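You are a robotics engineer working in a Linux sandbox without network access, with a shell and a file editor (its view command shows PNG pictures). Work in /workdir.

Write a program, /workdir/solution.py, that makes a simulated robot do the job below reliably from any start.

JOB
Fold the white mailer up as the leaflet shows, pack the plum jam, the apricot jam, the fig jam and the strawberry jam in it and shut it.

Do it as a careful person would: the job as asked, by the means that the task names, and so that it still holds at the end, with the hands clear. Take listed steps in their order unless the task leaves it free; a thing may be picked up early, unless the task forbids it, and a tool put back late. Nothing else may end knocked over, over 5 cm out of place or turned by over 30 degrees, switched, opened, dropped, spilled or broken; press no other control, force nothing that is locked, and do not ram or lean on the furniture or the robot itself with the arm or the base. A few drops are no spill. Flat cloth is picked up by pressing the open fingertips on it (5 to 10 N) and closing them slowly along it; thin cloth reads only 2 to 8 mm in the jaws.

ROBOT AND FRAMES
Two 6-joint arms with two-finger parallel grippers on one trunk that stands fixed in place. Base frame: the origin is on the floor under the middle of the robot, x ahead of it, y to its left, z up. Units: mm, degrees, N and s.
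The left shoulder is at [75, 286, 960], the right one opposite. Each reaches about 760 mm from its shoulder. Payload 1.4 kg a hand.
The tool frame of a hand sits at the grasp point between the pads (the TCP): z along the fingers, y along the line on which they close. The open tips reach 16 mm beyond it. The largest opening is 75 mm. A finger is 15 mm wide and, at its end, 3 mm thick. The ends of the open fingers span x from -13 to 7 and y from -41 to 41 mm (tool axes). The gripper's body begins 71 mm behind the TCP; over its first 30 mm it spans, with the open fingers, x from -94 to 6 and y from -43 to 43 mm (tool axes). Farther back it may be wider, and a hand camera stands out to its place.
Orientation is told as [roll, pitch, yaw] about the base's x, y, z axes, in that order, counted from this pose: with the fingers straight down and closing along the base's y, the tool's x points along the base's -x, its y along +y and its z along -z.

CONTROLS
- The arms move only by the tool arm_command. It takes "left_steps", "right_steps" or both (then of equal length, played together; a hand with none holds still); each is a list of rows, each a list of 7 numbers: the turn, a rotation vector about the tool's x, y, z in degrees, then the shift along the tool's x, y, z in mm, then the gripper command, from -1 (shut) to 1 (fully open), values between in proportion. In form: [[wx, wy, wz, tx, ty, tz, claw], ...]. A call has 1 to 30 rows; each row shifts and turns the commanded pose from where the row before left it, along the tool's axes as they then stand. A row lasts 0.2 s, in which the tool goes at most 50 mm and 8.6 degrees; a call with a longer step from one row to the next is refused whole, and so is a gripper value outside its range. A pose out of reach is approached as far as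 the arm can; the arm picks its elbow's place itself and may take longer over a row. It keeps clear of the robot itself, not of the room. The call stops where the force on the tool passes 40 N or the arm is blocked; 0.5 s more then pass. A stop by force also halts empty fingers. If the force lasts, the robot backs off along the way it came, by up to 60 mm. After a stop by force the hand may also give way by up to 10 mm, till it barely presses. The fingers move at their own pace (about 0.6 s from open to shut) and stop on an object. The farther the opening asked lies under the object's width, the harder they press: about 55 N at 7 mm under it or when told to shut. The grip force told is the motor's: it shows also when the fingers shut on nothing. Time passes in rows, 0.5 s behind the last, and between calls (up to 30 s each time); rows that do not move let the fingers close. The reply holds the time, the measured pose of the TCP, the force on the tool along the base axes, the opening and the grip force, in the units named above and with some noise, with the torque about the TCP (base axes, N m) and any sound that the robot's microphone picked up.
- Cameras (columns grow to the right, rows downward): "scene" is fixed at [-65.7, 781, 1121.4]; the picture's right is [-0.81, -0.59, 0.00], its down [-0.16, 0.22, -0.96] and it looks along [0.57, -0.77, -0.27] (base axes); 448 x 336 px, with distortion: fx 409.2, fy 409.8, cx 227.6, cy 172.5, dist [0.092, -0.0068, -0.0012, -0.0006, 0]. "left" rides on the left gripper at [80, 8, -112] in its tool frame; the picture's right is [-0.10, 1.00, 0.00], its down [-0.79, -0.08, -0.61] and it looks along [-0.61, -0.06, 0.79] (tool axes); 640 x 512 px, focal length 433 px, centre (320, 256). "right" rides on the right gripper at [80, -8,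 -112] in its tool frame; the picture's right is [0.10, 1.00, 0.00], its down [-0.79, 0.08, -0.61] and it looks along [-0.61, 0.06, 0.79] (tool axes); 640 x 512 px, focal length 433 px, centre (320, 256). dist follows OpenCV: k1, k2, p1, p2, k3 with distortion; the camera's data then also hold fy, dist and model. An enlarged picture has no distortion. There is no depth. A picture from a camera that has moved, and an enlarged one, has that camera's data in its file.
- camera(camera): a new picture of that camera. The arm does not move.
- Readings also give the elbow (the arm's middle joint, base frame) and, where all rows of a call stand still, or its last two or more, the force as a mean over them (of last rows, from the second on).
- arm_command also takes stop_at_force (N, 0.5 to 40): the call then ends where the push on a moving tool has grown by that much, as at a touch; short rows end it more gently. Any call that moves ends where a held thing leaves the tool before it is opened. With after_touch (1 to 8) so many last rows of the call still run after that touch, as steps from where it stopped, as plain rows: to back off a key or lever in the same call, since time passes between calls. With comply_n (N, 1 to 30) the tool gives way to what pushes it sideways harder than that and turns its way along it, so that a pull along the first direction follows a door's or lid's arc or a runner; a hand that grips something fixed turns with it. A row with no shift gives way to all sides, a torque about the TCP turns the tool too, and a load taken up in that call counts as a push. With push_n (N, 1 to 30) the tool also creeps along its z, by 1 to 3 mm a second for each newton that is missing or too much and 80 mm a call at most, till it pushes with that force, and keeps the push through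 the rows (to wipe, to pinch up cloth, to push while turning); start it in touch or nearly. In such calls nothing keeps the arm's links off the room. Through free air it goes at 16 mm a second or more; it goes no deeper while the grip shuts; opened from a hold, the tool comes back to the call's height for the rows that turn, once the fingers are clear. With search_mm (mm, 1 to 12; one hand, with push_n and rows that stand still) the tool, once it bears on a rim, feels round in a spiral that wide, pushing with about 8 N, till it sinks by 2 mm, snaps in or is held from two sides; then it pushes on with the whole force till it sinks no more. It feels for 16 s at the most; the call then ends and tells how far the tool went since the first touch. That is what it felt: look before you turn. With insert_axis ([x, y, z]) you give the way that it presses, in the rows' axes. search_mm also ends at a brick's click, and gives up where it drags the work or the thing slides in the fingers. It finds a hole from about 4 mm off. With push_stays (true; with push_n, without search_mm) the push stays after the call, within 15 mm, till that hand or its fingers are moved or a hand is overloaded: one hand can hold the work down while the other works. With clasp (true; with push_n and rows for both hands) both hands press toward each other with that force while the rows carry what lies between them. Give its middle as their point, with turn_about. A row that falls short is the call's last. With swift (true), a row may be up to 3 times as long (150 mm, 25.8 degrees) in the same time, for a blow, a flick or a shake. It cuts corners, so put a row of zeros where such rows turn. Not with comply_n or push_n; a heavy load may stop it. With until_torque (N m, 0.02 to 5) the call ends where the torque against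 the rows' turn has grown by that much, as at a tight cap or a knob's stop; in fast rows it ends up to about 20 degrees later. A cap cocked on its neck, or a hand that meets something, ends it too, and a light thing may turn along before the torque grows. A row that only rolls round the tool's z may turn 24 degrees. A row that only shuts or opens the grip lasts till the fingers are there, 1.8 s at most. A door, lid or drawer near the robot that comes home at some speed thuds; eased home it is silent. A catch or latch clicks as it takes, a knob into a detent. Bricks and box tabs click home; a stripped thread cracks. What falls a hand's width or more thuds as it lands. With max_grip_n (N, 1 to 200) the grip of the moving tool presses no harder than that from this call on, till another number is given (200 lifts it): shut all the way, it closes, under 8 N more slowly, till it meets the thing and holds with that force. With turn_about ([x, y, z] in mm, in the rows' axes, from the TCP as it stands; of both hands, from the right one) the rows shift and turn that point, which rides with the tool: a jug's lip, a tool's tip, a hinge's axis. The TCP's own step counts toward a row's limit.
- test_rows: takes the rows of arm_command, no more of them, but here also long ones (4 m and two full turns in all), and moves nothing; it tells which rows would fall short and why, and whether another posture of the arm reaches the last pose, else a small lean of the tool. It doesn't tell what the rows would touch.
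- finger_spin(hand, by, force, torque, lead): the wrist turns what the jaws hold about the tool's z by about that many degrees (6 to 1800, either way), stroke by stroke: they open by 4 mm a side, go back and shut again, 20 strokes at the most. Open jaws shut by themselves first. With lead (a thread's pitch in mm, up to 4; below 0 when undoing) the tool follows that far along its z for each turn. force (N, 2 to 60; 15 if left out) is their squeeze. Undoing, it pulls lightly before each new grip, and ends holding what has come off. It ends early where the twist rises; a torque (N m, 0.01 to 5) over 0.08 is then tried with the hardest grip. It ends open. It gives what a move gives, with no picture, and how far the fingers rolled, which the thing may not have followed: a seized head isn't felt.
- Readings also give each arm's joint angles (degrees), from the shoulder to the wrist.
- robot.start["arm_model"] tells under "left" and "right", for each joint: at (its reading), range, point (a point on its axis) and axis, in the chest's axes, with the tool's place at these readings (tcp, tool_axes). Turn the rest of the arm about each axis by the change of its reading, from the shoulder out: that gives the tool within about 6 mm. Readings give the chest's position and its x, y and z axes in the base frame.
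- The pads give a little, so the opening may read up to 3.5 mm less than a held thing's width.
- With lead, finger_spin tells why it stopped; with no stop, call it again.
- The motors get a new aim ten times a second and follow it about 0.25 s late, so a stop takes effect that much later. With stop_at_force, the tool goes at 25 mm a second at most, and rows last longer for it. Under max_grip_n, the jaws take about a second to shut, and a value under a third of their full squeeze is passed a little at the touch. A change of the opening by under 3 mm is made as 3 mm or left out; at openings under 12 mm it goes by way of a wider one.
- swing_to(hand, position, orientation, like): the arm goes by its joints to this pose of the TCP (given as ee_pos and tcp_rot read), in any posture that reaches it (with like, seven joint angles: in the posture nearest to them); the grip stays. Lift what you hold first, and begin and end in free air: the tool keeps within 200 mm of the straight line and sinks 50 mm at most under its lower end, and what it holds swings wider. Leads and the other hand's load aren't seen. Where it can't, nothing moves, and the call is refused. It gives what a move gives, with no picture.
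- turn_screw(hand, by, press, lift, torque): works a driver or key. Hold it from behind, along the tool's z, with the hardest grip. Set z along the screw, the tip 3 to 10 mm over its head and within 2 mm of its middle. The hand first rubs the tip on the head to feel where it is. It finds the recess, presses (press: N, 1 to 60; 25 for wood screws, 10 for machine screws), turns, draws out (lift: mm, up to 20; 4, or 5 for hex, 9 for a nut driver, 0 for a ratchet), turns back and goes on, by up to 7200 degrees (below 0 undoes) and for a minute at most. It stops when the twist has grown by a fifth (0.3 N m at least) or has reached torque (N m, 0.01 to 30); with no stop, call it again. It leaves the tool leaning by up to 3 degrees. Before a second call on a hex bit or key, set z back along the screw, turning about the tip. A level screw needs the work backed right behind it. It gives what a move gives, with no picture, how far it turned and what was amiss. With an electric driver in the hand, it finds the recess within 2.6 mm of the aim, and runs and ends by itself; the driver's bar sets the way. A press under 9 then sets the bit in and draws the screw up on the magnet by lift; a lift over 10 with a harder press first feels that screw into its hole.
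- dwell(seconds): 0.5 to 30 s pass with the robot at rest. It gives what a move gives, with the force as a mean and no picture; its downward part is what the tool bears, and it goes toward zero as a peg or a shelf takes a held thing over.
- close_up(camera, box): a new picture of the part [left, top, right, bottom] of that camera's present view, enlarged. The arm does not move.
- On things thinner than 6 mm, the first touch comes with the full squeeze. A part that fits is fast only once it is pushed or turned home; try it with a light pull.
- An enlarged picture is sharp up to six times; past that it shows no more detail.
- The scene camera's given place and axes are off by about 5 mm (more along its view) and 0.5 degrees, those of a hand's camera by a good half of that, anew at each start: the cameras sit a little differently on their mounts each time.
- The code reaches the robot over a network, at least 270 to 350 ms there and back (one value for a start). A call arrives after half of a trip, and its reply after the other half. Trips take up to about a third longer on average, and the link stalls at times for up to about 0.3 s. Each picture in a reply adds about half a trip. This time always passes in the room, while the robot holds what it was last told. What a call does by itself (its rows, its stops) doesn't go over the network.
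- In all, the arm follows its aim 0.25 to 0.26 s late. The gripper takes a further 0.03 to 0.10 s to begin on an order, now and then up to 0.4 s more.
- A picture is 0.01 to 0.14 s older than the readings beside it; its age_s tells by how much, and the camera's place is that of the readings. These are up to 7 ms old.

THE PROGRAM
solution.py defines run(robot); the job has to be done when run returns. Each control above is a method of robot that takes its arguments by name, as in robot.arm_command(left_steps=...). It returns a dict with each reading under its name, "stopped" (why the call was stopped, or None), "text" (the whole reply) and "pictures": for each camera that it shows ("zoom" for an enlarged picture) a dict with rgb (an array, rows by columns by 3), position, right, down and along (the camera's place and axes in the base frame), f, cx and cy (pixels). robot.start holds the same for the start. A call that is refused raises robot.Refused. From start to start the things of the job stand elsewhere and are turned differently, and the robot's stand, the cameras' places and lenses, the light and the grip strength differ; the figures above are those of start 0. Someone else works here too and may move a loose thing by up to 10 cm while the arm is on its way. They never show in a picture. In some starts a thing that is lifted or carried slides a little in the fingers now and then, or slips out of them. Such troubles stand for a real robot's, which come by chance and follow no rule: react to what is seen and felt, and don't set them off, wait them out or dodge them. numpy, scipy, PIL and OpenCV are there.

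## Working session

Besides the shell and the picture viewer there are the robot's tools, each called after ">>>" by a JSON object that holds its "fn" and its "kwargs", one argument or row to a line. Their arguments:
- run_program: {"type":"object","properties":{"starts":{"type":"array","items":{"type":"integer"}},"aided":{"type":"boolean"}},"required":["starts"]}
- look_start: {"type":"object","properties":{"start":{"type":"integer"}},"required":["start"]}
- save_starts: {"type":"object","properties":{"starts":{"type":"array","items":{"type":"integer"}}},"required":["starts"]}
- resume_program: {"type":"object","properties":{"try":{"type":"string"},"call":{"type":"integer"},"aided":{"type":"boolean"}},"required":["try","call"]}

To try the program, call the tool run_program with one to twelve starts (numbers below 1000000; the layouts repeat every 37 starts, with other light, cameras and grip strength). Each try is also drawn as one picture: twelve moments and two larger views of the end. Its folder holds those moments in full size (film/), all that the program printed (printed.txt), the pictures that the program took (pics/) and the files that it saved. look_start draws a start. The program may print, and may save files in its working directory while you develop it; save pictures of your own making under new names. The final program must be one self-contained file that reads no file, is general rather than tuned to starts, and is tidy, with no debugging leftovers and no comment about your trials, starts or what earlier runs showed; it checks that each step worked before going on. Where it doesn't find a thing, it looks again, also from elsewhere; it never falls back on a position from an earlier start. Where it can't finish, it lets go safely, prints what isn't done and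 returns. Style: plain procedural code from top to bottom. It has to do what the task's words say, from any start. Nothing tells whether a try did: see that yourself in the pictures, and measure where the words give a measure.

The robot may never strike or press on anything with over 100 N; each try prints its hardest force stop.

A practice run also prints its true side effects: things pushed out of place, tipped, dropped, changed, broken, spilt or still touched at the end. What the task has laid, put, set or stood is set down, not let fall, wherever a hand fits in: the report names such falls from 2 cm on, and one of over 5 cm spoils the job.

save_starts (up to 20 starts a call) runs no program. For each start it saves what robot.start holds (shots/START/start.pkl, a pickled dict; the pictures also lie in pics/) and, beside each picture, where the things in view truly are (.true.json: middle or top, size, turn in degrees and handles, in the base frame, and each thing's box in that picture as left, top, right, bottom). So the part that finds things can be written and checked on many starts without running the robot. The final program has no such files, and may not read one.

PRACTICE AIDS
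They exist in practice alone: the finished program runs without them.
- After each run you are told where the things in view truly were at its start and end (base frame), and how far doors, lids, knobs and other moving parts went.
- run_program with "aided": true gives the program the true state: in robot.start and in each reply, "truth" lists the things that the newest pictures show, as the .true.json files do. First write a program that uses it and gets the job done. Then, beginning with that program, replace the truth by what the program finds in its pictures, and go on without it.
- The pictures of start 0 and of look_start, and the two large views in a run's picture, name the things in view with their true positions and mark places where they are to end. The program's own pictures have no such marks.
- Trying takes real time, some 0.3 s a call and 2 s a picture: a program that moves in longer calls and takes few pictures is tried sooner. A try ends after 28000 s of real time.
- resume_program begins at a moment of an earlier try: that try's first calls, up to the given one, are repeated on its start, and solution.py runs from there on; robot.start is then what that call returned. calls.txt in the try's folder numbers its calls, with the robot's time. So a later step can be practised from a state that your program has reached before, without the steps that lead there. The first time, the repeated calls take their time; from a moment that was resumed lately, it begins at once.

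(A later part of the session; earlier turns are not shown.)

>>> {"fn": "run_program", "kwargs": {
  "starts": [222,223,224,225,226,227,228,229,230,231,232,233]
}}

```text
start 222: the program ran to its end; ended at 1287 s after 482 calls; force stops 0; side effects: none; picture: runs/103_start222/film.png
truly, at the start (base frame, mm): white mailer middle [382.0, 237.0, 771.0], turned -131.0 degrees; plum jam middle [530.0, -301.0, 799.0], turned 123.0 degrees; white mailer inside top [386.0, 234.0, 773.0], turned -131.0 degrees; apricot jam middle [502.0, -226.0, 799.0], turned 99.0 degrees; fig jam middle [427.0, -255.0, 799.0], turned 123.0 degrees; strawberry jam middle [456.0, -330.0, 799.0], turned 99.0 degrees; white mailer right inner wall middle [259.0, 93.0, 771.0], turned to 0.0 degrees (shut 90.0, open 0.0); white mailer right wall top middle [282.0, 119.0, 771.0], turned to -0.0 degrees (shut 90.0, open 0.0); white mailer right outer wall middle [304.0, 146.0, 771.0], turned to -0.0 degrees (shut 90.0, open 0.0); white mailer right back ear middle [377.0, 96.0, 771.0], turned to -0.0 degrees (shut 90.0, open 0.0); white mailer right front ear middle [244.0, 210.0, 771.0], turned to -0.0 degrees (shut 90.0, open 0.0); white mailer right lid wing middle [451.0, 46.0, 771.0], turned to 0.0 degrees (shut 90.0, open 0.0); white mailer back wall middle [450.0, 179.0, 771.0], turned to -0.0 degrees (shut 90.0, open 0.0); white mailer front wall middle [315.0, 295.0, 771.0], turned to 0.0 degrees (shut 90.0, open 0.0); white mailer lid middle [516.0, 122.0, 771.0], turned to 0.0 degrees (shut 90.0, open 0.0); white mailer left back ear middle [521.0, 264.0, 771.0], turned to 0.0 degrees (shut 90.0, open 0.0)
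truly, at the end (base frame, mm): white mailer left wall top middle [349.0, 154.0, 835.0], turned to 89.6 degrees (shut 90.0, open 0.0); white mailer left lid wing middle [356.0, 150.0, 809.0], turned to 89.5 degrees (shut 90.0, open 0.0); white mailer lid middle [414.0, 99.0, 832.0], turned to 91.5 degrees (shut 90.0, open 0.0); white mailer left outer wall middle [346.0, 157.0, 803.0], turned to 89.6 degrees (shut 90.0, open 0.0); white mailer back wall middle [451.0, 142.0, 803.0], turned to 90.9 degrees (shut 90.0, open 0.0); white mailer tuck flap middle [378.0, 57.0, 802.0], turned to 88.1 degrees (shut 90.0, open 0.0); white mailer front wall middle [376.0, 55.0, 803.0], turned to 89.3 degrees (shut 90.0, open 0.0); white mailer right wall top middle [478.0, 43.0, 835.0], turned to 87.0 degrees (shut 90.0, open 0.0); white mailer right inner wall middle [475.0, 46.0, 804.0], turned to 92.3 degrees (shut 90.0, open 0.0); white mailer right outer wall middle [481.0, 41.0, 803.0], turned to 89.6 degrees (shut 90.0, open 0.0); jam tray middle [479.0, -278.0, 776.0], turned 111.0 degrees
truly, parts that move: white mailer right inner wall turns from 90 (shut) to 0 (open) degrees: 0 at the start, 0 to 122.9 on the way, 92.3 at the end; white mailer right wall top turns from 90 (shut) to 0 (open) degrees: -0 at the start, -0.2 to 90.7 on the way, 87 at the end; white mailer right outer wall turns from 90 (shut) to 0 (open) degrees: -0 at the start, -0.1 to 90.4 on the way, 89.6 at the end; white mailer right back ear turns from 90 (shut) to 0 (open) degrees: -0 at the start, -76 to 172 on the way, 89.5 at the end; white mailer right front ear turns from 90 (shut) to 0 (open) degrees: -0 at the start, -57.2 to 168.1 on the way, 89.5 at the end; white mailer right lid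 wing turns from 90 (shut) to 0 (open) degrees: 0 at the start, 0 to 168 on the way, 92.4 at the end; white mailer back wall turns from 90 (shut) to 0 (open) degrees: -0 at the start, -0.1 to 160.6 on the way, 90.9 at the end; white mailer front wall turns from 90 (shut) to 0 (open) degrees: 0 at the start, 0 to 157.1 on the way, 89.3 at the end

start 223: the program ran to its end; ended at 1272 s after 480 calls; force stops 0; side effects: none; picture: runs/103_start223/film.png
truly, at the start (base frame, mm): white mailer middle [315.0, 119.0, 771.0], turned -90.0 degrees; plum jam middle [465.0, -314.0, 799.0], turned -174.0 degrees; white mailer inside top [319.0, 119.0, 773.0], turned -90.0 degrees; apricot jam middle [386.0, -305.0, 799.0], turned 162.0 degrees; fig jam middle [377.0, -385.0, 799.0], turned -174.0 degrees; strawberry jam middle [457.0, -393.0, 799.0], turned 162.0 degrees; white mailer right wall top middle [315.0, -36.0, 771.0], turned to -0.0 degrees (shut 90.0, open 0.0); white mailer right outer wall middle [315.0, -1.0, 771.0], turned to -0.0 degrees (shut 90.0, open 0.0); white mailer right front ear middle [227.0, 9.0, 771.0], turned to -0.0 degrees (shut 90.0, open 0.0); white mailer right inner wall middle [315.0, -70.0, 771.0], turned to 0.0 degrees (shut 90.0, open 0.0); jam tray middle [421.0, -349.0, 776.0], turned 174.0 degrees; white mailer right back ear middle [402.0, 9.0, 771.0], turned to -0.0 degrees (shut 90.0, open 0.0); white mailer front wall middle [226.0, 119.0, 771.0], turned to 0.0 degrees (shut 90.0, open 0.0); white mailer back wall middle [404.0, 119.0, 771.0], turned to -0.0 degrees (shut 90.0, open 0.0); white mailer right lid wing middle [492.0, 19.0, 771.0], turned to 0.0 degrees (shut 90.0, open 0.0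); white mailer left front ear middle [227.0, 230.0, 771.0], turned to -0.0 degrees (shut 90.0, open 0.0)
truly, at the end (base frame, mm): white mailer left wall top middle [329.0, 146.0, 835.0], turned to 89.6 degrees (shut 90.0, open 0.0); white mailer left lid wing middle [335.0, 142.0, 809.0], turned to 89.1 degrees (shut 90.0, open 0.0); white mailer lid middle [395.0, 92.0, 832.0], turned to 91.4 degrees (shut 90.0, open 0.0); white mailer left outer wall middle [326.0, 148.0, 803.0], turned to 89.6 degrees (shut 90.0, open 0.0); white mailer back wall middle [431.0, 135.0, 803.0], turned to 90.9 degrees (shut 90.0, open 0.0); white mailer tuck flap middle [359.0, 49.0, 802.0], turned to 88.2 degrees (shut 90.0, open 0.0); white mailer front wall middle [357.0, 47.0, 803.0], turned to 89.3 degrees (shut 90.0, open 0.0); white mailer right wall top middle [460.0, 37.0, 835.0], turned to 86.0 degrees (shut 90.0, open 0.0); white mailer right inner wall middle [457.0, 40.0, 804.0], turned to 93.3 degrees (shut 90.0, open 0.0); white mailer right outer wall middle [462.0, 35.0, 803.0], turned to 89.6 degrees (shut 90.0, open 0.0); jam tray middle [421.0, -350.0, 776.0], turned 174.0 degrees; mailer leaflet middle [740.0, 46.0, 903.0], turned -98.0 degrees
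truly, parts that move: white mailer right wall top turns from 90 (shut) to 0 (open) degrees: -0 at the start, -0.1 to 91.4 on the way, 86 at the end; white mailer right outer wall turns from 90 (shut) to 0 (open) degrees: -0 at the start, -0.2 to 90.4 on the way, 89.6 at the end; white mailer right front ear turns from 90 (shut) to 0 (open) degrees: -0 at the start, -57.1 to 165.7 on the way, 89.5 at the end; white mailer right inner wall turns from 90 (shut) to 0 (open) degrees: 0 at the start, 0 to 131 on the way, 93.3 at the end; white mailer right back ear turns from 90 (shut) to 0 (open) degrees: -0 at the start, -77.7 to 172 on the way, 89.5 at the end; white mailer front wall turns from 90 (shut) to 0 (open) degrees: 0 at the start, 0 to 157 on the way, 89.3 at the end; white mailer back wall turns from 90 (shut) to 0 (open) degrees: -0 at the start, -0.1 to 161.1 on the way, 90.9 at the end; white mailer right lid wing turns from 90 (shut) to 0 (open) degrees: 0 at the start, 0 to 166.3 on the way, 91.1 at the end

start 224: the program ran to its end; ended at 1258 s after 488 calls; force stops 0; side effects: none; picture: runs/103_start224/film.png
truly, at the start (base frame, mm): white mailer middle [453.0, 226.0, 771.0], turned -94.0 degrees; plum jam middle [527.0, -218.0, 799.0], turned 12.0 degrees; white mailer inside top [457.0, 226.0, 773.0], turned -94.0 degrees; apricot jam middle [607.0, -218.0, 799.0], turned -12.0 degrees; fig jam middle [607.0, -138.0, 799.0], turned 12.0 degrees; strawberry jam middle [527.0, -138.0, 799.0], turned -12.0 degrees; white mailer right front ear middle [358.0, 122.0, 771.0], turned to -0.0 degrees (shut 90.0, open 0.0); white mailer front wall middle [365.0, 232.0, 771.0], turned to 0.0 degrees (shut 90.0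, open 0.0); white mailer right outer wall middle [445.0, 106.0, 771.0], turned to -0.0 degrees (shut 90.0, open 0.0); white mailer right wall top middle [443.0, 71.0, 771.0], turned to 0.0 degrees (shut 90.0, open 0.0); white mailer right inner wall middle [440.0, 37.0, 771.0], turned to 0.0 degrees (shut 90.0, open 0.0); white mailer right back ear middle [533.0, 110.0, 771.0], turned to -0.0 degrees (shut 90.0, open 0.0); white mailer left front ear middle [373.0, 342.0, 771.0], turned to -0.0 degrees (shut 90.0, open 0.0); white mailer back wall middle [542.0, 220.0, 771.0], turned to -0.0 degrees (shut 90.0, open 0.0); white mailer left outer wall middle [461.0, 345.0, 771.0], turned to -0.0 degrees (shut 90.0, open 0.0); white mailer left wall top middle [464.0, 380.0, 771.0], turned to 0.0 degrees (shut 90.0, open 0.0)
truly, at the end (base frame, mm): white mailer left wall top middle [333.0, 160.0, 835.0], turned to 89.0 degrees (shut 90.0, open 0.0); white mailer left lid wing middle [339.0, 156.0, 809.0], turned to 89.1 degrees (shut 90.0, open 0.0); white mailer lid middle [399.0, 107.0, 832.0], turned to 91.5 degrees (shut 90.0, open 0.0); white mailer left outer wall middle [330.0, 162.0, 803.0], turned to 89.6 degrees (shut 90.0, open 0.0); white mailer back wall middle [435.0, 151.0, 803.0], turned to 90.9 degrees (shut 90.0, open 0.0); white mailer tuck flap middle [365.0, 64.0, 802.0], turned to 88.1 degrees (shut 90.0, open 0.0); white mailer front wall middle [363.0, 62.0, 803.0], turned to 89.3 degrees (shut 90.0, open 0.0); white mailer right wall top middle [465.0, 53.0, 835.0], turned to 86.3 degrees (shut 90.0, open 0.0); white mailer right lid wing middle [460.0, 59.0, 809.0], turned to 89.9 degrees (shut 90.0, open 0.0); white mailer right inner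 wall middle [462.0, 56.0, 804.0], turned to 93.1 degrees (shut 90.0, open 0.0); white mailer right outer wall middle [468.0, 51.0, 803.0], turned to 89.6 degrees (shut 90.0, open 0.0)
truly, parts that move: white mailer right front ear turns from 90 (shut) to 0 (open) degrees: -0 at the start, -61.2 to 166.1 on the way, 89.5 at the end; white mailer front wall turns from 90 (shut) to 0 (open) degrees: 0 at the start, 0 to 158.5 on the way, 89.3 at the end; white mailer right outer wall turns from 90 (shut) to 0 (open) degrees: -0 at the start, -0.2 to 90.4 on the way, 89.6 at the end; white mailer right wall top turns from 90 (shut) to 0 (open) degrees: 0 at the start, -0.1 to 90.2 on the way, 86.3 at the end; white mailer right inner wall turns from 90 (shut) to 0 (open) degrees: 0 at the start, 0 to 131.7 on the way, 93.1 at the end; white mailer right back ear turns from 90 (shut) to 0 (open) degrees: -0 at the start, -40.6 to 171.7 on the way, 89.5 at the end; white mailer left front ear turns from 90 (shut) to 0 (open) degrees: -0 at the start, -61.2 to 165 on the way, 89.5 at the end; white mailer back wall turns from 90 (shut) to 0 (open) degrees: -0 at the start, -0.3 to 161.1 on the way, 90.9 at the end

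start 225: the program ran to its end; ended at 1310 s after 506 calls; force stops 0; side effects: none; picture: runs/103_start225/film.png
truly, at the start (base frame, mm): white mailer middle [463.0, 234.0, 771.0], turned -116.0 degrees; plum jam middle [458.0, -146.0, 799.0], turned -77.0 degrees; white mailer inside top [466.0, 232.0, 773.0], turned -116.0 degrees; apricot jam middle [459.0, -226.0, 799.0], turned -101.0 degrees; fig jam middle [539.0, -225.0, 799.0], turned -77.0 degrees; strawberry jam middle [538.0, -145.0, 799.0], turned -101.0 degrees; white mailer right front ear middle [335.0, 173.0, 771.0], turned to -0.0 degrees (shut 90.0, open 0.0); white mailer right wall top middle [394.0, 95.0, 771.0], turned to 0.0 degrees (shut 90.0, open 0.0); white mailer right inner wall middle [379.0, 64.0, 771.0], turned to 0.0 degrees (shut 90.0, open 0.0); white mailer right outer wall middle [410.0, 126.0, 771.0], turned to -0.0 degrees (shut 90.0, open 0.0); white mailer front wall middle [383.0, 273.0, 771.0], turned to 0.0 degrees (shut 90.0, open 0.0); white mailer right back ear middle [493.0, 96.0, 771.0], turned to 0.0 degrees (shut 90.0, open 0.0); white mailer back wall middle [543.0, 194.0, 771.0], turned to -0.0 degrees (shut 90.0, open 0.0); white mailer right lid wing middle [577.0, 65.0, 771.0], turned to 0.0 degrees (shut 90.0, open 0.0); white mailer left front ear middle [433.0, 371.0, 771.0], turned to -0.0 degrees (shut 90.0, open 0.0); white mailer left outer wall middle [516.0, 341.0, 771.0], turned to -0.0 degrees (shut 90.0, open 0.0)
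truly, at the end (base frame, mm): white mailer left wall top middle [352.0, 144.0, 835.0], turned to 88.5 degrees (shut 90.0, open 0.0); white mailer left lid wing middle [359.0, 140.0, 809.0], turned to 89.1 degrees (shut 90.0, open 0.0); white mailer lid middle [417.0, 89.0, 832.0], turned to 91.5 degrees (shut 90.0, open 0.0); white mailer left outer wall middle [350.0, 147.0, 803.0], turned to 89.6 degrees (shut 90.0, open 0.0); white mailer back wall middle [454.0, 132.0, 803.0], turned to 90.9 degrees (shut 90.0, open 0.0); white mailer tuck flap middle [381.0, 47.0, 802.0], turned to 88.1 degrees (shut 90.0, open 0.0); white mailer front wall middle [379.0, 45.0, 803.0], turned to 89.3 degrees (shut 90.0, open 0.0); white mailer right wall top middle [482.0, 34.0, 835.0], turned to 86.2 degrees (shut 90.0, open 0.0); white mailer right lid wing middle [476.0, 39.0, 809.0], turned to 89.1 degrees (shut 90.0, open 0.0); white mailer right inner wall middle [479.0, 36.0, 804.0], turned to 93.1 degrees (shut 90.0, open 0.0); white mailer right outer wall middle [484.0, 31.0, 803.0], turned to 89.6 degrees (shut 90.0, open 0.0); jam tray middle [498.0, -185.0, 776.0], turned -89.0 degrees
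truly, parts that move: white mailer right front ear turns from 90 (shut) to 0 (open) degrees: -0 at the start, -58.5 to 166.8 on the way, 89.5 at the end; white mailer right wall top turns from 90 (shut) to 0 (open) degrees: 0 at the start, -0.7 to 90.3 on the way, 86.2 at the end; white mailer right inner wall turns from 90 (shut) to 0 (open) degrees: 0 at the start, 0 to 121 on the way, 93.1 at the end; white mailer right outer wall turns from 90 (shut) to 0 (open) degrees: -0 at the start, -0.1 to 90.4 on the way, 89.6 at the end; white mailer front wall turns from 90 (shut) to 0 (open) degrees: 0 at the start, 0 to 157.5 on the way, 89.3 at the end; white mailer right back ear turns from 90 (shut) to 0 (open) degrees: 0 at the start, -40.6 to 172 on the way, 89.5 at the end; white mailer back wall turns from 90 (shut) to 0 (open) degrees: -0 at the start, -0.2 to 160.9 on the way, 90.9 at the end; white mailer right lid wing turns from 90 (shut) to 0 (open) degrees: 0 at the start, 0 to 164.8 on the way, 89.1 at the end

start 226: the program ran to its end; ended at 1217 s after 468 calls; force stops 0; side effects: none; picture: runs/103_start226/film.png
truly, at the start (base frame, mm): white mailer middle [437.0, 175.0, 771.0], turned -82.0 degrees; plum jam middle [591.0, -141.0, 799.0], turned -127.0 degrees; white mailer inside top [441.0, 175.0, 773.0], turned -82.0 degrees; apricot jam middle [530.0, -194.0, 799.0], turned -151.0 degrees; fig jam middle [583.0, -254.0, 799.0], turned -127.0 degrees; strawberry jam middle [643.0, -201.0, 799.0], turned -151.0 degrees; white mailer front wall middle [349.0, 162.0, 771.0], turned to 0.0 degrees (shut 90.0, open 0.0); white mailer right front ear middle [366.0, 52.0, 771.0], turned to -0.0 degrees (shut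 90.0, open 0.0); white mailer right outer wall middle [454.0, 56.0, 771.0], turned to -0.0 degrees (shut 90.0, open 0.0); white mailer left front ear middle [334.0, 271.0, 771.0], turned to -0.0 degrees (shut 90.0, open 0.0); white mailer right wall top middle [459.0, 21.0, 771.0], turned to 0.0 degrees (shut 90.0, open 0.0); white mailer right inner wall middle [465.0, -12.0, 771.0], turned to 0.0 degrees (shut 90.0, open 0.0); white mailer left outer wall middle [419.0, 293.0, 771.0], turned to -0.0 degrees (shut 90.0, open 0.0); white mailer back wall middle [525.0, 188.0, 771.0], turned to -0.0 degrees (shut 90.0, open 0.0); white mailer right back ear middle [540.0, 78.0, 771.0], turned to 0.0 degrees (shut 90.0, open 0.0); white mailer left wall top middle [414.0, 328.0, 771.0], turned to 0.0 degrees (shut 90.0, open 0.0)
truly, at the end (base frame, mm): white mailer left wall top middle [379.0, 158.0, 835.0], turned to 89.3 degrees (shut 90.0, open 0.0); white mailer left lid wing middle [386.0, 154.0, 809.0], turned to 89.1 degrees (shut 90.0, open 0.0); white mailer lid middle [449.0, 109.0, 832.0], turned to 91.5 degrees (shut 90.0, open 0.0); white mailer left outer wall middle [377.0, 160.0, 803.0], turned to 89.6 degrees (shut 90.0, open 0.0); white mailer back wall middle [482.0, 154.0, 803.0], turned to 90.9 degrees (shut 90.0, open 0.0); white mailer tuck flap middle [416.0, 64.0, 802.0], turned to 88.1 degrees (shut 90.0, open 0.0); white mailer front wall middle [414.0, 61.0, 803.0], turned to 89.4 degrees (shut 90.0, open 0.0); white mailer right wall top middle [517.0, 58.0, 835.0], turned to 85.5 degrees (shut 90.0, open 0.0); white mailer right lid wing middle [512.0, 63.0, 809.0], turned to 89.1 degrees (shut 90.0, open 0.0); white mailer right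 inner wall middle [514.0, 60.0, 804.0], turned to 93.8 degrees (shut 90.0, open 0.0); white mailer right outer wall middle [520.0, 56.0, 803.0], turned to 89.6 degrees (shut 90.0, open 0.0); jam tray middle [587.0, -197.0, 776.0], turned -139.0 degrees
truly, parts that move: white mailer front wall turns from 90 (shut) to 0 (open) degrees: 0 at the start, -0.1 to 153.9 on the way, 89.4 at the end; white mailer right front ear turns from 90 (shut) to 0 (open) degrees: -0 at the start, -46.4 to 167.6 on the way, 89.5 at the end; white mailer right outer wall turns from 90 (shut) to 0 (open) degrees: -0 at the start, -0.3 to 90.4 on the way, 89.6 at the end; white mailer left front ear turns from 90 (shut) to 0 (open) degrees: -0 at the start, -46.4 to 167.4 on the way, 89.5 at the end; white mailer right wall top turns from 90 (shut) to 0 (open) degrees: 0 at the start, -0.1 to 90.1 on the way, 85.5 at the end; white mailer right inner wall turns from 90 (shut) to 0 (open) degrees: 0 at the start, 0 to 131 on the way, 93.8 at the end; white mailer left outer wall turns from 90 (shut) to 0 (open) degrees: -0 at the start, -0.6 to 90 on the way, 89.6 at the end; white mailer back wall turns from 90 (shut) to 0 (open) degrees: -0 at the start, -0.2 to 160.9 on the way, 90.9 at the end

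start 227: the program ran to its end; ended at 1287 s after 478 calls; force stops 1, the hardest at 41 N; side effects: none; picture: runs/103_start227/film.png
truly, at the start (base frame, mm): white mailer middle [453.0, 264.0, 771.0], turned -88.0 degrees; plum jam middle [400.0, -58.0, 799.0], turned -105.0 degrees; white mailer inside top [457.0, 264.0, 773.0], turned -88.0 degrees; apricot jam middle [364.0, -130.0, 799.0], turned -129.0 degrees; fig jam middle [436.0, -166.0, 799.0], turned -105.0 degrees; strawberry jam middle [472.0, -94.0, 799.0], turned -129.0 degrees; white mailer front wall middle [364.0, 260.0, 771.0], turned to 0.0 degrees (shut 90.0, open 0.0); white mailer right front ear middle [370.0, 150.0, 771.0], turned to -0.0 degrees (shut 90.0, open 0.0); white mailer left front ear middle [361.0, 370.0, 771.0], turned to -0.0 degrees (shut 90.0, open 0.0); white mailer right outer wall middle [458.0, 144.0, 771.0], turned to -0.0 degrees (shut 90.0, open 0.0); white mailer right wall top middle [459.0, 109.0, 771.0], turned to 0.0 degrees (shut 90.0, open 0.0); white mailer right inner wall middle [461.0, 75.0, 771.0], turned to 0.0 degrees (shut 90.0, open 0.0); white mailer left outer wall middle [448.0, 384.0, 771.0], turned to -0.0 degrees (shut 90.0, open 0.0); white mailer back wall middle [542.0, 267.0, 771.0], turned to -0.0 degrees (shut 90.0, open 0.0); white mailer right back ear middle [545.0, 157.0, 771.0], turned to -0.0 degrees (shut 90.0, open 0.0); white mailer left wall top middle [447.0, 418.0, 771.0], turned to 0.0 degrees (shut 90.0, open 0.0)
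truly, at the end (base frame, mm): white mailer middle [411.0, 112.0, 771.0], turned -38.0 degrees; white mailer left wall top middle [344.0, 165.0, 835.0], turned to 89.5 degrees (shut 90.0, open 0.0); white mailer left lid wing middle [351.0, 160.0, 812.0], turned to 89.2 degrees (shut 90.0, open 0.0); white mailer lid middle [412.0, 113.0, 835.0], turned to 88.7 degrees (shut 90.0, open 0.0); white mailer left outer wall middle [342.0, 167.0, 803.0], turned to 89.6 degrees (shut 90.0, open 0.0); white mailer back wall middle [447.0, 157.0, 803.0], turned to 90.9 degrees (shut 90.0, open 0.0); white mailer tuck flap middle [378.0, 69.0, 807.0], turned to 90.9 degrees (shut 90.0, open 0.0); white mailer front wall middle [376.0, 67.0, 803.0], turned to 89.3 degrees (shut 90.0, open 0.0); white mailer right wall top middle [479.0, 60.0, 835.0], turned to 85.9 degrees (shut 90.0, open 0.0); white mailer right inner wall middle [475.0, 62.0, 804.0], turned to 93.4 degrees (shut 90.0, open 0.0); white mailer right outer wall middle [481.0, 57.0, 803.0], turned to 89.6 degrees (shut 90.0, open 0.0); jam tray middle [418.0, -112.0, 776.0], turned -117.0 degrees
truly, parts that move: white mailer front wall turns from 90 (shut) to 0 (open) degrees: 0 at the start, 0 to 159.9 on the way, 89.3 at the end; white mailer right front ear turns from 90 (shut) to 0 (open) degrees: -0 at the start, -66.9 to 166.4 on the way, 89.5 at the end; white mailer left front ear turns from 90 (shut) to 0 (open) degrees: -0 at the start, -66.9 to 168 on the way, 89.5 at the end; white mailer right outer wall turns from 90 (shut) to 0 (open) degrees: -0 at the start, -0.1 to 90.4 on the way, 89.6 at the end; white mailer right wall top turns from 90 (shut) to 0 (open) degrees: 0 at the start, -0.6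 to 90.4 on the way, 85.9 at the end; white mailer right inner wall turns from 90 (shut) to 0 (open) degrees: 0 at the start, 0 to 127 on the way, 93.4 at the end; white mailer left outer wall turns from 90 (shut) to 0 (open) degrees: -0 at the start, -0.8 to 90.4 on the way, 89.6 at the end; white mailer back wall turns from 90 (shut) to 0 (open) degrees: -0 at the start, -0.2 to 161.1 on the way, 90.9 at the end

start 228: the program ran to its end; ended at 1251 s after 479 calls; force stops 1, the hardest at 40 N; side effects: none; picture: runs/103_start228/film.png
truly, at the start (base frame, mm): white mailer middle [449.0, 162.0, 771.0], turned -67.0 degrees; plum jam middle [523.0, -223.0, 799.0], turned 152.0 degrees; white mailer inside top [452.0, 163.0, 773.0], turned -67.0 degrees; apricot jam middle [462.0, -172.0, 799.0], turned 128.0 degrees; fig jam middle [410.0, -233.0, 799.0], turned 152.0 degrees; strawberry jam middle [471.0, -284.0, 799.0], turned 128.0 degrees; white mailer front wall middle [367.0, 127.0, 771.0], turned to 0.0 degrees (shut 90.0, open 0.0); white mailer left front ear middle [325.0, 229.0, 771.0], turned to -0.0 degrees (shut 90.0, open 0.0); white mailer right front ear middle [411.0, 26.0, 771.0], turned to -0.0 degrees (shut 90.0, open 0.0); white mailer left outer wall middle [402.0, 272.0, 771.0], turned to -0.0 degrees (shut 90.0, open 0.0); white mailer right outer wall middle [496.0, 51.0, 771.0], turned to -0.0 degrees (shut 90.0, open 0.0); white mailer left wall top middle [388.0, 304.0, 771.0], turned to 0.0 degrees (shut 90.0, open 0.0); white mailer right wall top middle [509.0, 19.0, 771.0], turned to -0.0 degrees (shut 90.0, open 0.0); white mailer left inner wall middle [375.0, 336.0, 771.0], turned to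 0.0 degrees (shut 90.0, open 0.0); white mailer back wall middle [531.0, 196.0, 771.0], turned to -0.0 degrees (shut 90.0, open 0.0); white mailer right inner wall middle [523.0, -13.0, 771.0], turned to -0.0 degrees (shut 90.0, open 0.0)
truly, at the end (base frame, mm): white mailer left wall top middle [339.0, 171.0, 835.0], turned to 88.2 degrees (shut 90.0, open 0.0); white mailer left lid wing middle [346.0, 167.0, 809.0], turned to 89.1 degrees (shut 90.0, open 0.0); white mailer lid middle [406.0, 118.0, 832.0], turned to 91.5 degrees (shut 90.0, open 0.0); white mailer left outer wall middle [336.0, 173.0, 803.0], turned to 89.6 degrees (shut 90.0, open 0.0); white mailer back wall middle [441.0, 162.0, 803.0], turned to 90.9 degrees (shut 90.0, open 0.0); white mailer tuck flap middle [372.0, 75.0, 802.0], turned to 88.1 degrees (shut 90.0, open 0.0); white mailer front wall middle [370.0, 72.0, 803.0], turned to 89.3 degrees (shut 90.0, open 0.0); white mailer right wall top middle [472.0, 65.0, 835.0], turned to 85.2 degrees (shut 90.0, open 0.0); white mailer right inner wall middle [469.0, 67.0, 804.0], turned to 94.1 degrees (shut 90.0, open 0.0); white mailer right outer wall middle [475.0, 63.0, 803.0], turned to 89.6 degrees (shut 90.0, open 0.0); jam tray middle [467.0, -228.0, 776.0], turned 140.0 degrees
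truly, parts that move: white mailer front wall turns from 90 (shut) to 0 (open) degrees: 0 at the start, 0 to 158.7 on the way, 89.3 at the end; white mailer left front ear turns from 90 (shut) to 0 (open) degrees: -0 at the start, -62.1 to 168.1 on the way, 89.5 at the end; white mailer right front ear turns from 90 (shut) to 0 (open) degrees: -0 at the start, -62.1 to 167 on the way, 89.5 at the end; white mailer left outer wall turns from 90 (shut) to 0 (open) degrees: -0 at the start, -0.1 to 90.4 on the way, 89.6 at the end; white mailer right outer wall turns from 90 (shut) to 0 (open) degrees: -0 at the start, -0.1 to 90.4 on the way, 89.6 at the end; white mailer left wall top turns from 90 (shut) to 0 (open) degrees: 0 at the start, -0.5 to 98.5 on the way, 88.2 at the end; white mailer right wall top turns from 90 (shut) to 0 (open) degrees: -0 at the start, -0.1 to 89.7 on the way, 85.2 at the end; white mailer left inner wall turns from 90 (shut) to 0 (open) degrees: 0 at the start, 0 to 109.8 on the way, 91.1 at the end

start 229: the program ran to its end; ended at 1265 s after 483 calls; force stops 0; side effects: none; picture: runs/103_start229/film.png
truly, at the start (base frame, mm): white mailer middle [376.0, 319.0, 771.0], turned -111.0 degrees; plum jam middle [455.0, -19.0, 799.0], turned -107.0 degrees; white mailer inside top [380.0, 317.0, 773.0], turned -111.0 degrees; apricot jam middle [416.0, -89.0, 799.0], turned -131.0 degrees; fig jam middle [486.0, -128.0, 799.0], turned -107.0 degrees; strawberry jam middle [525.0, -58.0, 799.0], turned -131.0 degrees; white mailer right outer wall middle [333.0, 207.0, 771.0], turned to -0.0 degrees (shut 90.0, open 0.0); white mailer right wall top middle [320.0, 174.0, 771.0], turned to 0.0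 degrees (shut 90.0, open 0.0); white mailer right front ear middle [254.0, 247.0, 771.0], turned to -0.0 degrees (shut 90.0, open 0.0); white mailer right inner wall middle [308.0, 142.0, 771.0], turned to 0.0 degrees (shut 90.0, open 0.0); white mailer right back ear middle [418.0, 184.0, 771.0], turned to 0.0 degrees (shut 90.0, open 0.0); white mailer front wall middle [293.0, 350.0, 771.0], turned to 0.0 degrees (shut 90.0, open 0.0); white mailer back wall middle [459.0, 286.0, 771.0], turned to -0.0 degrees (shut 90.0, open 0.0); white mailer right lid wing middle [505.0, 161.0, 771.0], turned to 0.0 degrees (shut 90.0, open 0.0); white mailer left front ear middle [334.0, 453.0, 771.0], turned to -0.0 degrees (shut 90.0, open 0.0); white mailer left outer wall middle [419.0, 430.0, 771.0], turned to -0.0 degrees (shut 90.0, open 0.0)
truly, at the end (base frame, mm): white mailer left wall top middle [313.0, 196.0, 835.0], turned to 88.8 degrees (shut 90.0, open 0.0); white mailer left lid wing middle [320.0, 192.0, 809.0], turned to 89.1 degrees (shut 90.0, open 0.0); white mailer lid middle [377.0, 140.0, 832.0], turned to 91.5 degrees (shut 90.0, open 0.0); white mailer left outer wall middle [311.0, 198.0, 803.0], turned to 89.6 degrees (shut 90.0, open 0.0); white mailer back wall middle [415.0, 182.0, 803.0], turned to 90.9 degrees (shut 90.0, open 0.0); white mailer tuck flap middle [341.0, 98.0, 802.0], turned to 88.1 degrees (shut 90.0, open 0.0); white mailer front wall middle [339.0, 96.0, 803.0], turned to 89.3 degrees (shut 90.0, open 0.0); white mailer right wall top middle [441.0, 83.0, 835.0], turned to 83.9 degrees (shut 90.0, open 0.0); white mailer right lid wing middle [436.0, 89.0, 809.0], turned to 89.8 degrees (shut 90.0, open 0.0); white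 mailer right inner wall middle [438.0, 86.0, 804.0], turned to 95.4 degrees (shut 90.0, open 0.0); white mailer right outer wall middle [443.0, 81.0, 803.0], turned to 89.6 degrees (shut 90.0, open 0.0); jam tray middle [470.0, -77.0, 776.0], turned -119.0 degrees
truly, parts that move: white mailer right outer wall turns from 90 (shut) to 0 (open) degrees: -0 at the start, -0.1 to 90.4 on the way, 89.6 at the end; white mailer right wall top turns from 90 (shut) to 0 (open) degrees: 0 at the start, -0.1 to 90 on the way, 83.9 at the end; white mailer right front ear turns from 90 (shut) to 0 (open) degrees: -0 at the start, -52.8 to 167.9 on the way, 89.5 at the end; white mailer right inner wall turns from 90 (shut) to 0 (open) degrees: 0 at the start, 0 to 131.7 on the way, 95.4 at the end; white mailer right back ear turns from 90 (shut) to 0 (open) degrees: 0 at the start, -77.2 to 172 on the way, 89.5 at the end; white mailer front wall turns from 90 (shut) to 0 (open) degrees: 0 at the start, 0 to 155.8 on the way, 89.3 at the end; white mailer back wall turns from 90 (shut) to 0 (open) degrees: -0 at the start, -0.1 to 161 on the way, 90.9 at the end; white mailer right lid wing turns from 90 (shut) to 0 (open) degrees: 0 at the start, 0 to 165.1 on the way, 89.8 at the end

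start 230: the program ran to its end; ended at 1534 s after 594 calls; force stops 0; side effects: none; picture: runs/103_start230/film.png
truly, at the start (base frame, mm): white mailer middle [478.0, 158.0, 771.0], turned -91.0 degrees; plum jam middle [534.0, -306.0, 799.0], turned 113.0 degrees; white mailer inside top [482.0, 158.0, 773.0], turned -91.0 degrees; apricot jam middle [518.0, -227.0, 799.0], turned 89.0 degrees; fig jam middle [440.0, -243.0, 799.0], turned 113.0 degrees; strawberry jam middle [455.0, -321.0, 799.0], turned 89.0 degrees; white mailer right front ear middle [388.0, 49.0, 771.0], turned to -0.0 degrees (shut 90.0, open 0.0); white mailer front wall middle [389.0, 160.0, 771.0], turned to 0.0 degrees (shut 90.0, open 0.0); white mailer right outer wall middle [475.0, 38.0, 771.0], turned to -0.0 degrees (shut 90.0, open 0.0); white mailer right wall top middle [474.0, 3.0, 771.0], turned to 0.0 degrees (shut 90.0, open 0.0); white mailer right inner wall middle [473.0, -31.0, 771.0], turned to 0.0 degrees (shut 90.0, open 0.0); white mailer left front ear middle [392.0, 270.0, 771.0], turned to -0.0 degrees (shut 90.0, open 0.0); white mailer right back ear middle [563.0, 45.0, 771.0], turned to -0.0 degrees (shut 90.0, open 0.0); white mailer back wall middle [567.0, 156.0, 771.0], turned to -0.0 degrees (shut 90.0, open 0.0); white mailer left outer wall middle [480.0, 278.0, 771.0], turned to -0.0 degrees (shut 90.0, open 0.0); jam tray middle [487.0, -274.0, 776.0], turned 101.0 degrees
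truly, at the end (base frame, mm): white mailer left wall top middle [383.0, 159.0, 835.0], turned to 89.3 degrees (shut 90.0, open 0.0); white mailer left lid wing middle [389.0, 155.0, 809.0], turned to 89.1 degrees (shut 90.0, open 0.0); white mailer left outer wall middle [380.0, 161.0, 803.0], turned to 89.6 degrees (shut 90.0, open 0.0); white mailer lid middle [448.0, 105.0, 832.0], turned to 91.5 degrees (shut 90.0, open 0.0); white mailer back wall middle [485.0, 149.0, 803.0], turned to 90.9 degrees (shut 90.0, open 0.0); white mailer tuck flap middle [413.0, 63.0, 802.0], turned to 88.1 degrees (shut 90.0, open 0.0); white mailer front wall middle [411.0, 60.0, 803.0], turned to 89.4 degrees (shut 90.0, open 0.0); white mailer right wall top middle [513.0, 50.0, 835.0], turned to 81.6 degrees (shut 90.0, open 0.0); white mailer right inner wall middle [511.0, 53.0, 805.0], turned to 97.6 degrees (shut 90.0, open 0.0); white mailer right outer wall middle [516.0, 48.0, 803.0], turned to 89.6 degrees (shut 90.0, open 0.0); jam tray middle [487.0, -274.0, 776.0], turned 101.0 degrees
truly, parts that move: white mailer right front ear turns from 90 (shut) to 0 (open) degrees: -0 at the start, -50.6 to 165.7 on the way, 89.5 at the end; white mailer front wall turns from 90 (shut) to 0 (open) degrees: 0 at the start, 0 to 155.1 on the way, 89.4 at the end; white mailer right outer wall turns from 90 (shut) to 0 (open) degrees: -0 at the start, -0.1 to 90.5 on the way, 89.6 at the end; white mailer right wall top turns from 90 (shut) to 0 (open) degrees: 0 at the start, -0.1 to 90.3 on the way, 81.6 at the end; white mailer right inner wall turns from 90 (shut) to 0 (open) degrees: 0 at the start, 0 to 130 on the way, 97.6 at the end; white mailer left front ear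 turns from 90 (shut) to 0 (open) degrees: -0 at the start, -50.6 to 165.5 on the way, 89.5 at the end; white mailer right back ear turns from 90 (shut) to 0 (open) degrees: -0 at the start, -39.9 to 172 on the way, 89.5 at the end; white mailer back wall turns from 90 (shut) to 0 (open) degrees: -0 at the start, -0.1 to 160.4 on the way, 90.9 at the end

start 231: the program ran to its end; ended at 278 s after 103 calls; force stops 1, the hardest at 69 N; side effects: none; picture: runs/103_start231/film.png
truly, at the start (base frame, mm): white mailer middle [473.0, 316.0, 771.0], turned -74.0 degrees; plum jam middle [544.0, -131.0, 799.0], turned 47.0 degrees; white mailer inside top [477.0, 317.0, 773.0], turned -74.0 degrees; apricot jam middle [609.0, -85.0, 799.0], turned 23.0 degrees; fig jam middle [564.0, -20.0, 799.0], turned 47.0 degrees; strawberry jam middle [498.0, -65.0, 799.0], turned 23.0 degrees; white mailer right front ear middle [420.0, 185.0, 771.0], turned to -0.0 degrees (shut 90.0, open 0.0); white mailer front wall middle [388.0, 291.0, 771.0], turned to 0.0 degrees (shut 90.0, open 0.0); white mailer right outer wall middle [507.0, 201.0, 771.0], turned to -0.0 degrees (shut 90.0, open 0.0); white mailer right wall top middle [517.0, 167.0, 771.0], turned to -0.0 degrees (shut 90.0, open 0.0); white mailer left front ear middle [358.0, 397.0, 771.0], turned to -0.0 degrees (shut 90.0, open 0.0); white mailer right inner wall middle [526.0, 134.0, 771.0], turned to 0.0 degrees (shut 90.0, open 0.0); white mailer left outer wall middle [439.0, 431.0, 771.0], turned to -0.0 degrees (shut 90.0, open 0.0); white mailer right back ear middle [588.0, 235.0, 771.0], turned to -0.0 degrees (shut 90.0, open 0.0); white mailer back wall middle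 [559.0, 341.0, 771.0], turned to -0.0 degrees (shut 90.0, open 0.0); white mailer left wall top middle [430.0, 464.0, 771.0], turned to -0.0 degrees (shut 90.0, open 0.0)
truly, at the end (base frame, mm): white mailer middle [390.0, 199.0, 772.0], turned -81.0 degrees; plum jam middle [544.0, -131.0, 799.0], turned 47.0 degrees; white mailer inside top [394.0, 199.0, 773.0], turned -81.0 degrees; apricot jam middle [609.0, -85.0, 799.0], turned 23.0 degrees; fig jam middle [564.0, -20.0, 799.0], turned 47.0 degrees; strawberry jam middle [498.0, -65.0, 799.0], turned 23.0 degrees; white mailer right lid wing middle [580.0, 127.0, 772.0], turned to 0.7 degrees (shut 90.0, open 0.0); white mailer lid middle [564.0, 226.0, 772.0], turned to -0.1 degrees (shut 90.0, open 0.0); white mailer right back ear middle [494.0, 103.0, 772.0], turned to 0.1 degrees (shut 90.0, open 0.0); white mailer back wall middle [478.0, 212.0, 772.0], turned to 0.1 degrees (shut 90.0, open 0.0); white mailer left lid wing middle [552.0, 306.0, 795.0], turned to 79.7 degrees (shut 90.0, open 0.0); white mailer tuck flap middle [647.0, 239.0, 772.0], turned to 0.6 degrees (shut 90.0, open 0.0); white mailer right outer wall middle [409.0, 80.0, 772.0], turned to 0.2 degrees (shut 90.0, open 0.0); white mailer right wall top middle [414.0, 46.0, 772.0], turned to 0.3 degrees (shut 90.0, open 0.0); white mailer left back ear middle [460.0, 321.0, 772.0], turned to 0.5 degrees (shut 90.0, open 0.0); white mailer right inner wall middle [419.0, 12.0, 772.0], turned to 0.2 degrees (shut 90.0, open 0.0)
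truly, parts that move: white mailer right front ear turns from 90 (shut) to 0 (open) degrees: -0 at the start, -0 to 0.2 on the way, 0.2 at the end; white mailer front wall turns from 90 (shut) to 0 (open) degrees: 0 at the start, 0 to 0 on the way, -0 at the end; white mailer right outer wall turns from 90 (shut) to 0 (open) degrees: -0 at the start, -0.1 to 0.2 on the way, 0.2 at the end; white mailer right wall top turns from 90 (shut) to 0 (open) degrees: -0 at the start, -0 to 0.3 on the way, 0.3 at the end; white mailer left front ear turns from 90 (shut) to 0 (open) degrees: -0 at the start, -0 to 0.1 on the way, 0.1 at the end; white mailer right inner wall turns from 90 (shut) to 0 (open) degrees: 0 at the start, 0 to 0.2 on the way, 0.2 at the end; white mailer left outer wall turns from 90 (shut) to 0 (open) degrees: -0 at the start, -0.1 to 0.3 on the way, -0.1 at the end; white mailer right back ear turns from 90 (shut) to 0 (open) degrees: -0 at the start, -0 to 0.1 on the way, 0.1 at the end
Stopped because the arm was stopped. Not done: folding the mailer up, packing the jars, shutting the lid.

start 232: the program ran to its end; ended at 1518 s after 585 calls; force stops 0; side effects: none; picture: runs/103_start232/film.png
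truly, at the start (base frame, mm): white mailer middle [404.0, 279.0, 771.0], turned -82.0 degrees; plum jam middle [421.0, -201.0, 799.0], turned -4.0 degrees; white mailer inside top [408.0, 280.0, 773.0], turned -82.0 degrees; apricot jam middle [498.0, -223.0, 799.0], turned -28.0 degrees; fig jam middle [520.0, -146.0, 799.0], turned -4.0 degrees; strawberry jam middle [444.0, -124.0, 799.0], turned -28.0 degrees; white mailer right front ear middle [333.0, 157.0, 771.0], turned to -0.0 degrees (shut 90.0, open 0.0); white mailer front wall middle [316.0, 266.0, 771.0], turned to 0.0 degrees (shut 90.0, open 0.0); white mailer right outer wall middle [421.0, 160.0, 771.0], turned to -0.0 degrees (shut 90.0, open 0.0); white mailer right wall top middle [426.0, 126.0, 771.0], turned to 0.0 degrees (shut 90.0, open 0.0); white mailer right inner wall middle [431.0, 92.0, 771.0], turned to 0.0 degrees (shut 90.0, open 0.0); white mailer left front ear middle [301.0, 376.0, 771.0], turned to -0.0 degrees (shut 90.0, open 0.0); white mailer right back ear middle [506.0, 183.0, 771.0], turned to -0.0 degrees (shut 90.0, open 0.0); white mailer back wall middle [492.0, 292.0, 771.0], turned to -0.0 degrees (shut 90.0, open 0.0); white mailer left outer wall middle [386.0, 398.0, 771.0], turned to -0.0 degrees (shut 90.0, open 0.0); white mailer left wall top middle [381.0, 432.0, 771.0], turned to 0.0 degrees (shut 90.0, open 0.0)
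truly, at the end (base frame, mm): white mailer left wall top middle [343.0, 164.0, 835.0], turned to 90.2 degrees (shut 90.0, open 0.0); white mailer left lid wing middle [350.0, 160.0, 809.0], turned to 89.1 degrees (shut 90.0, open 0.0); white mailer lid middle [412.0, 113.0, 832.0], turned to 91.5 degrees (shut 90.0, open 0.0); white mailer left outer wall middle [341.0, 166.0, 803.0], turned to 89.6 degrees (shut 90.0, open 0.0); white mailer back wall middle [446.0, 158.0, 803.0], turned to 90.9 degrees (shut 90.0, open 0.0); white mailer tuck flap middle [378.0, 69.0, 802.0], turned to 88.1 degrees (shut 90.0, open 0.0); white mailer front wall middle [376.0, 66.0, 803.0], turned to 88.8 degrees (shut 90.0, open 0.0); white mailer right wall top middle [479.0, 61.0, 835.0], turned to 84.6 degrees (shut 90.0, open 0.0); white mailer right inner wall middle [476.0, 63.0, 804.0], turned to 94.7 degrees (shut 90.0, open 0.0); white mailer right outer wall middle [482.0, 59.0, 803.0], turned to 89.5 degrees (shut 90.0, open 0.0); white mailer right front ear middle [438.0, -10.0, 801.0], turned to -66.9 degrees (shut 90.0, open 0.0); jam tray middle [471.0, -174.0, 776.0], turned -16.0 degrees; mailer leaflet middle [798.0, 235.0, 903.0], turned -97.0 degrees
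truly, parts that move: white mailer right front ear turns from 90 (shut) to 0 (open) degrees: -0 at the start, -67.9 to 0.5 on the way, -66.9 at the end; white mailer front wall turns from 90 (shut) to 0 (open) degrees: 0 at the start, 0 to 156.6 on the way, 88.8 at the end; white mailer right outer wall turns from 90 (shut) to 0 (open) degrees: -0 at the start, -0.1 to 94.7 on the way, 89.5 at the end; white mailer right wall top turns from 90 (shut) to 0 (open) degrees: 0 at the start, -0.1 to 90.3 on the way, 84.6 at the end; white mailer right inner wall turns from 90 (shut) to 0 (open) degrees: 0 at the start, 0 to 135.8 on the way, 94.7 at the end; white mailer left front ear turns from 90 (shut) to 0 (open) degrees: -0 at the start, -54.8 to 165.9 on the way, 89.5 at the end; white mailer right back ear turns from 90 (shut) to 0 (open) degrees: -0 at the start, -40.5 to 172 on the way, 89.5 at the end; white mailer back wall turns from 90 (shut) to 0 (open) degrees: -0 at the start, -0.1 to 161 on the way, 90.9 at the end

start 233: the program ran to its end; ended at 1260 s after 480 calls; force stops 1, the hardest at 44 N; side effects: none; picture: runs/103_start233/film.png
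truly, at the start (base frame, mm): white mailer middle [433.0, 265.0, 771.0], turned -68.0 degrees; plum jam middle [564.0, -121.0, 799.0], turned 106.0 degrees; white mailer inside top [437.0, 266.0, 773.0], turned -68.0 degrees; apricot jam middle [559.0, -42.0, 799.0], turned 82.0 degrees; fig jam middle [479.0, -47.0, 799.0], turned 106.0 degrees; strawberry jam middle [484.0, -127.0, 799.0], turned 82.0 degrees; white mailer front wall middle [351.0, 232.0, 771.0], turned to 0.0 degrees (shut 90.0, open 0.0); white mailer right front ear middle [393.0, 130.0, 771.0], turned to -0.0 degrees (shut 90.0, open 0.0); white mailer left front ear middle [311.0, 335.0, 771.0], turned to -0.0 degrees (shut 90.0, open 0.0); white mailer right outer wall middle [478.0, 153.0, 771.0], turned to -0.0 degrees (shut 90.0, open 0.0); white mailer right wall top middle [490.0, 121.0, 771.0], turned to -0.0 degrees (shut 90.0, open 0.0); white mailer right inner wall middle [503.0, 89.0, 771.0], turned to 0.0 degrees (shut 90.0, open 0.0); white mailer left outer wall middle [389.0, 376.0, 771.0], turned to -0.0 degrees (shut 90.0, open 0.0); white mailer back wall middle [516.0, 298.0, 771.0], turned to -0.0 degrees (shut 90.0, open 0.0); white mailer right back ear middle [556.0, 194.0, 771.0], turned to -0.0 degrees (shut 90.0, open 0.0); white mailer left wall top middle [377.0, 409.0, 771.0], turned to 0.0 degrees (shut 90.0, open 0.0)
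truly, at the end (base frame, mm): white mailer left wall top middle [338.0, 165.0, 835.0], turned to 89.0 degrees (shut 90.0, open 0.0); white mailer left lid wing middle [345.0, 162.0, 809.0], turned to 89.1 degrees (shut 90.0, open 0.0); white mailer lid middle [411.0, 122.0, 832.0], turned to 91.2 degrees (shut 90.0, open 0.0); white mailer left outer wall middle [335.0, 167.0, 803.0], turned to 89.6 degrees (shut 90.0, open 0.0); white mailer back wall middle [440.0, 170.0, 803.0], turned to 91.1 degrees (shut 90.0, open 0.0); white mailer tuck flap middle [383.0, 74.0, 802.0], turned to 88.4 degrees (shut 90.0, open 0.0); white mailer front wall middle [382.0, 72.0, 803.0], turned to 89.2 degrees (shut 90.0, open 0.0); white mailer right wall top middle [484.0, 78.0, 835.0], turned to 84.8 degrees (shut 90.0, open 0.0); white mailer right inner wall middle [481.0, 80.0, 804.0], turned to 94.5 degrees (shut 90.0, open 0.0); white mailer right outer wall middle [487.0, 76.0, 803.0], turned to 89.6 degrees (shut 90.0, open 0.0); jam tray middle [521.0, -84.0, 776.0], turned 94.0 degrees
truly, parts that move: white mailer front wall turns from 90 (shut) to 0 (open) degrees: 0 at the start, 0 to 157.9 on the way, 89.2 at the end; white mailer right front ear turns from 90 (shut) to 0 (open) degrees: -0 at the start, -59.8 to 167.2 on the way, 89.5 at the end; white mailer left front ear turns from 90 (shut) to 0 (open) degrees: -0 at the start, -59.8 to 168.9 on the way, 89.5 at the end; white mailer right outer wall turns from 90 (shut) to 0 (open) degrees: -0 at the start, -0.1 to 90.4 on the way, 89.6 at the end; white mailer right wall top turns from 90 (shut) to 0 (open) degrees: -0 at the start, -0.1 to 89.7 on the way, 84.8 at the end; white mailer right inner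 wall turns from 90 (shut) to 0 (open) degrees: 0 at the start, 0 to 132.8 on the way, 94.5 at the end; white mailer left outer wall turns from 90 (shut) to 0 (open) degrees: -0 at the start, -0.1 to 90.4 on the way, 89.6 at the end; white mailer back wall turns from 90 (shut) to 0 (open) degrees: -0 at the start, -0.1 to 160.9 on the way, 91.1 at the end
```

```bash
cd /workdir && md5sum solution.py && ls runs/103_start231 runs/103_start231/pics | head -80 && tail -25 runs/103_start231/calls.txt | cut -c1-250; for s in 222 223 224 225 226 227 228 229 230 232 233; do echo $s $(wc -c < runs/103_start$s/printed.txt); done
```

```text
d09388af947ee6b769e9946b6c8dc377  solution.py
runs/103_start231:
calls.txt
film
film.png
pics
printed.txt
solution.py

runs/103_start231/pics:
000_left.json
000_left.png
000_right.json
000_right.png
000_scene.json
000_scene.png
006_left.json
006_left.png
009_left.json
009_left.png
012_left.json
012_left.png
014_left.json
014_left.png
017_left.json
017_left.png
019_left.json
019_left.png
022_left.json
022_left.png
025_left.json
025_left.png
027_left.json
027_left.png
030_left.json
030_left.png
035_right.json
035_right.png
038_right.json
038_right.png
040_right.json
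040_right.png
043_right.json
043_right.png
046_right.json
046_right.png
048_right.json
048_right.png
055_left.json
055_left.png
057_left.json
057_left.png
063_right.json
063_right.png
065_right.json
065_right.png
068_right.json
068_right.png
070_right.json
070_right.png
073_right.json
073_right.png
077_left.json
077_left.png
087_left.json
087_left.png
089_left.json
089_left.png
097_left.json
097_left.png
100_left.json
100_left.png
106_left.json
106_left.png
108_left.json
108_left.png
113_left.json
113_left.png
116_left.json
116_left.png
121_left.json
79 207.3 s arm_command
80 209.5 s arm_command
81 215.0 s arm_command
82 218.1 s arm_command
83 218.4 s camera
84 221.7 s arm_command
85 222.0 s camera
86 226.6 s arm_command
87 231.2 s arm_command
88 235.5 s arm_command
89 235.9 s camera
90 240.5 s arm_command
91 240.8 s camera
92 245.4 s arm_command
93 249.9 s arm_command
94 254.2 s arm_command
95 254.6 s camera
96 258.9 s arm_command
97 259.3 s camera
98 263.8 s arm_command
99 267.5 s arm_command
100 269.4 s arm_command
101 275.7 s arm_command
102 276.8 s arm_command
103 277.9 s arm_command
222 0
223 0
224 0
225 0
226 0
227 0
228 0
229 0
230 0
232 0
233 0
```

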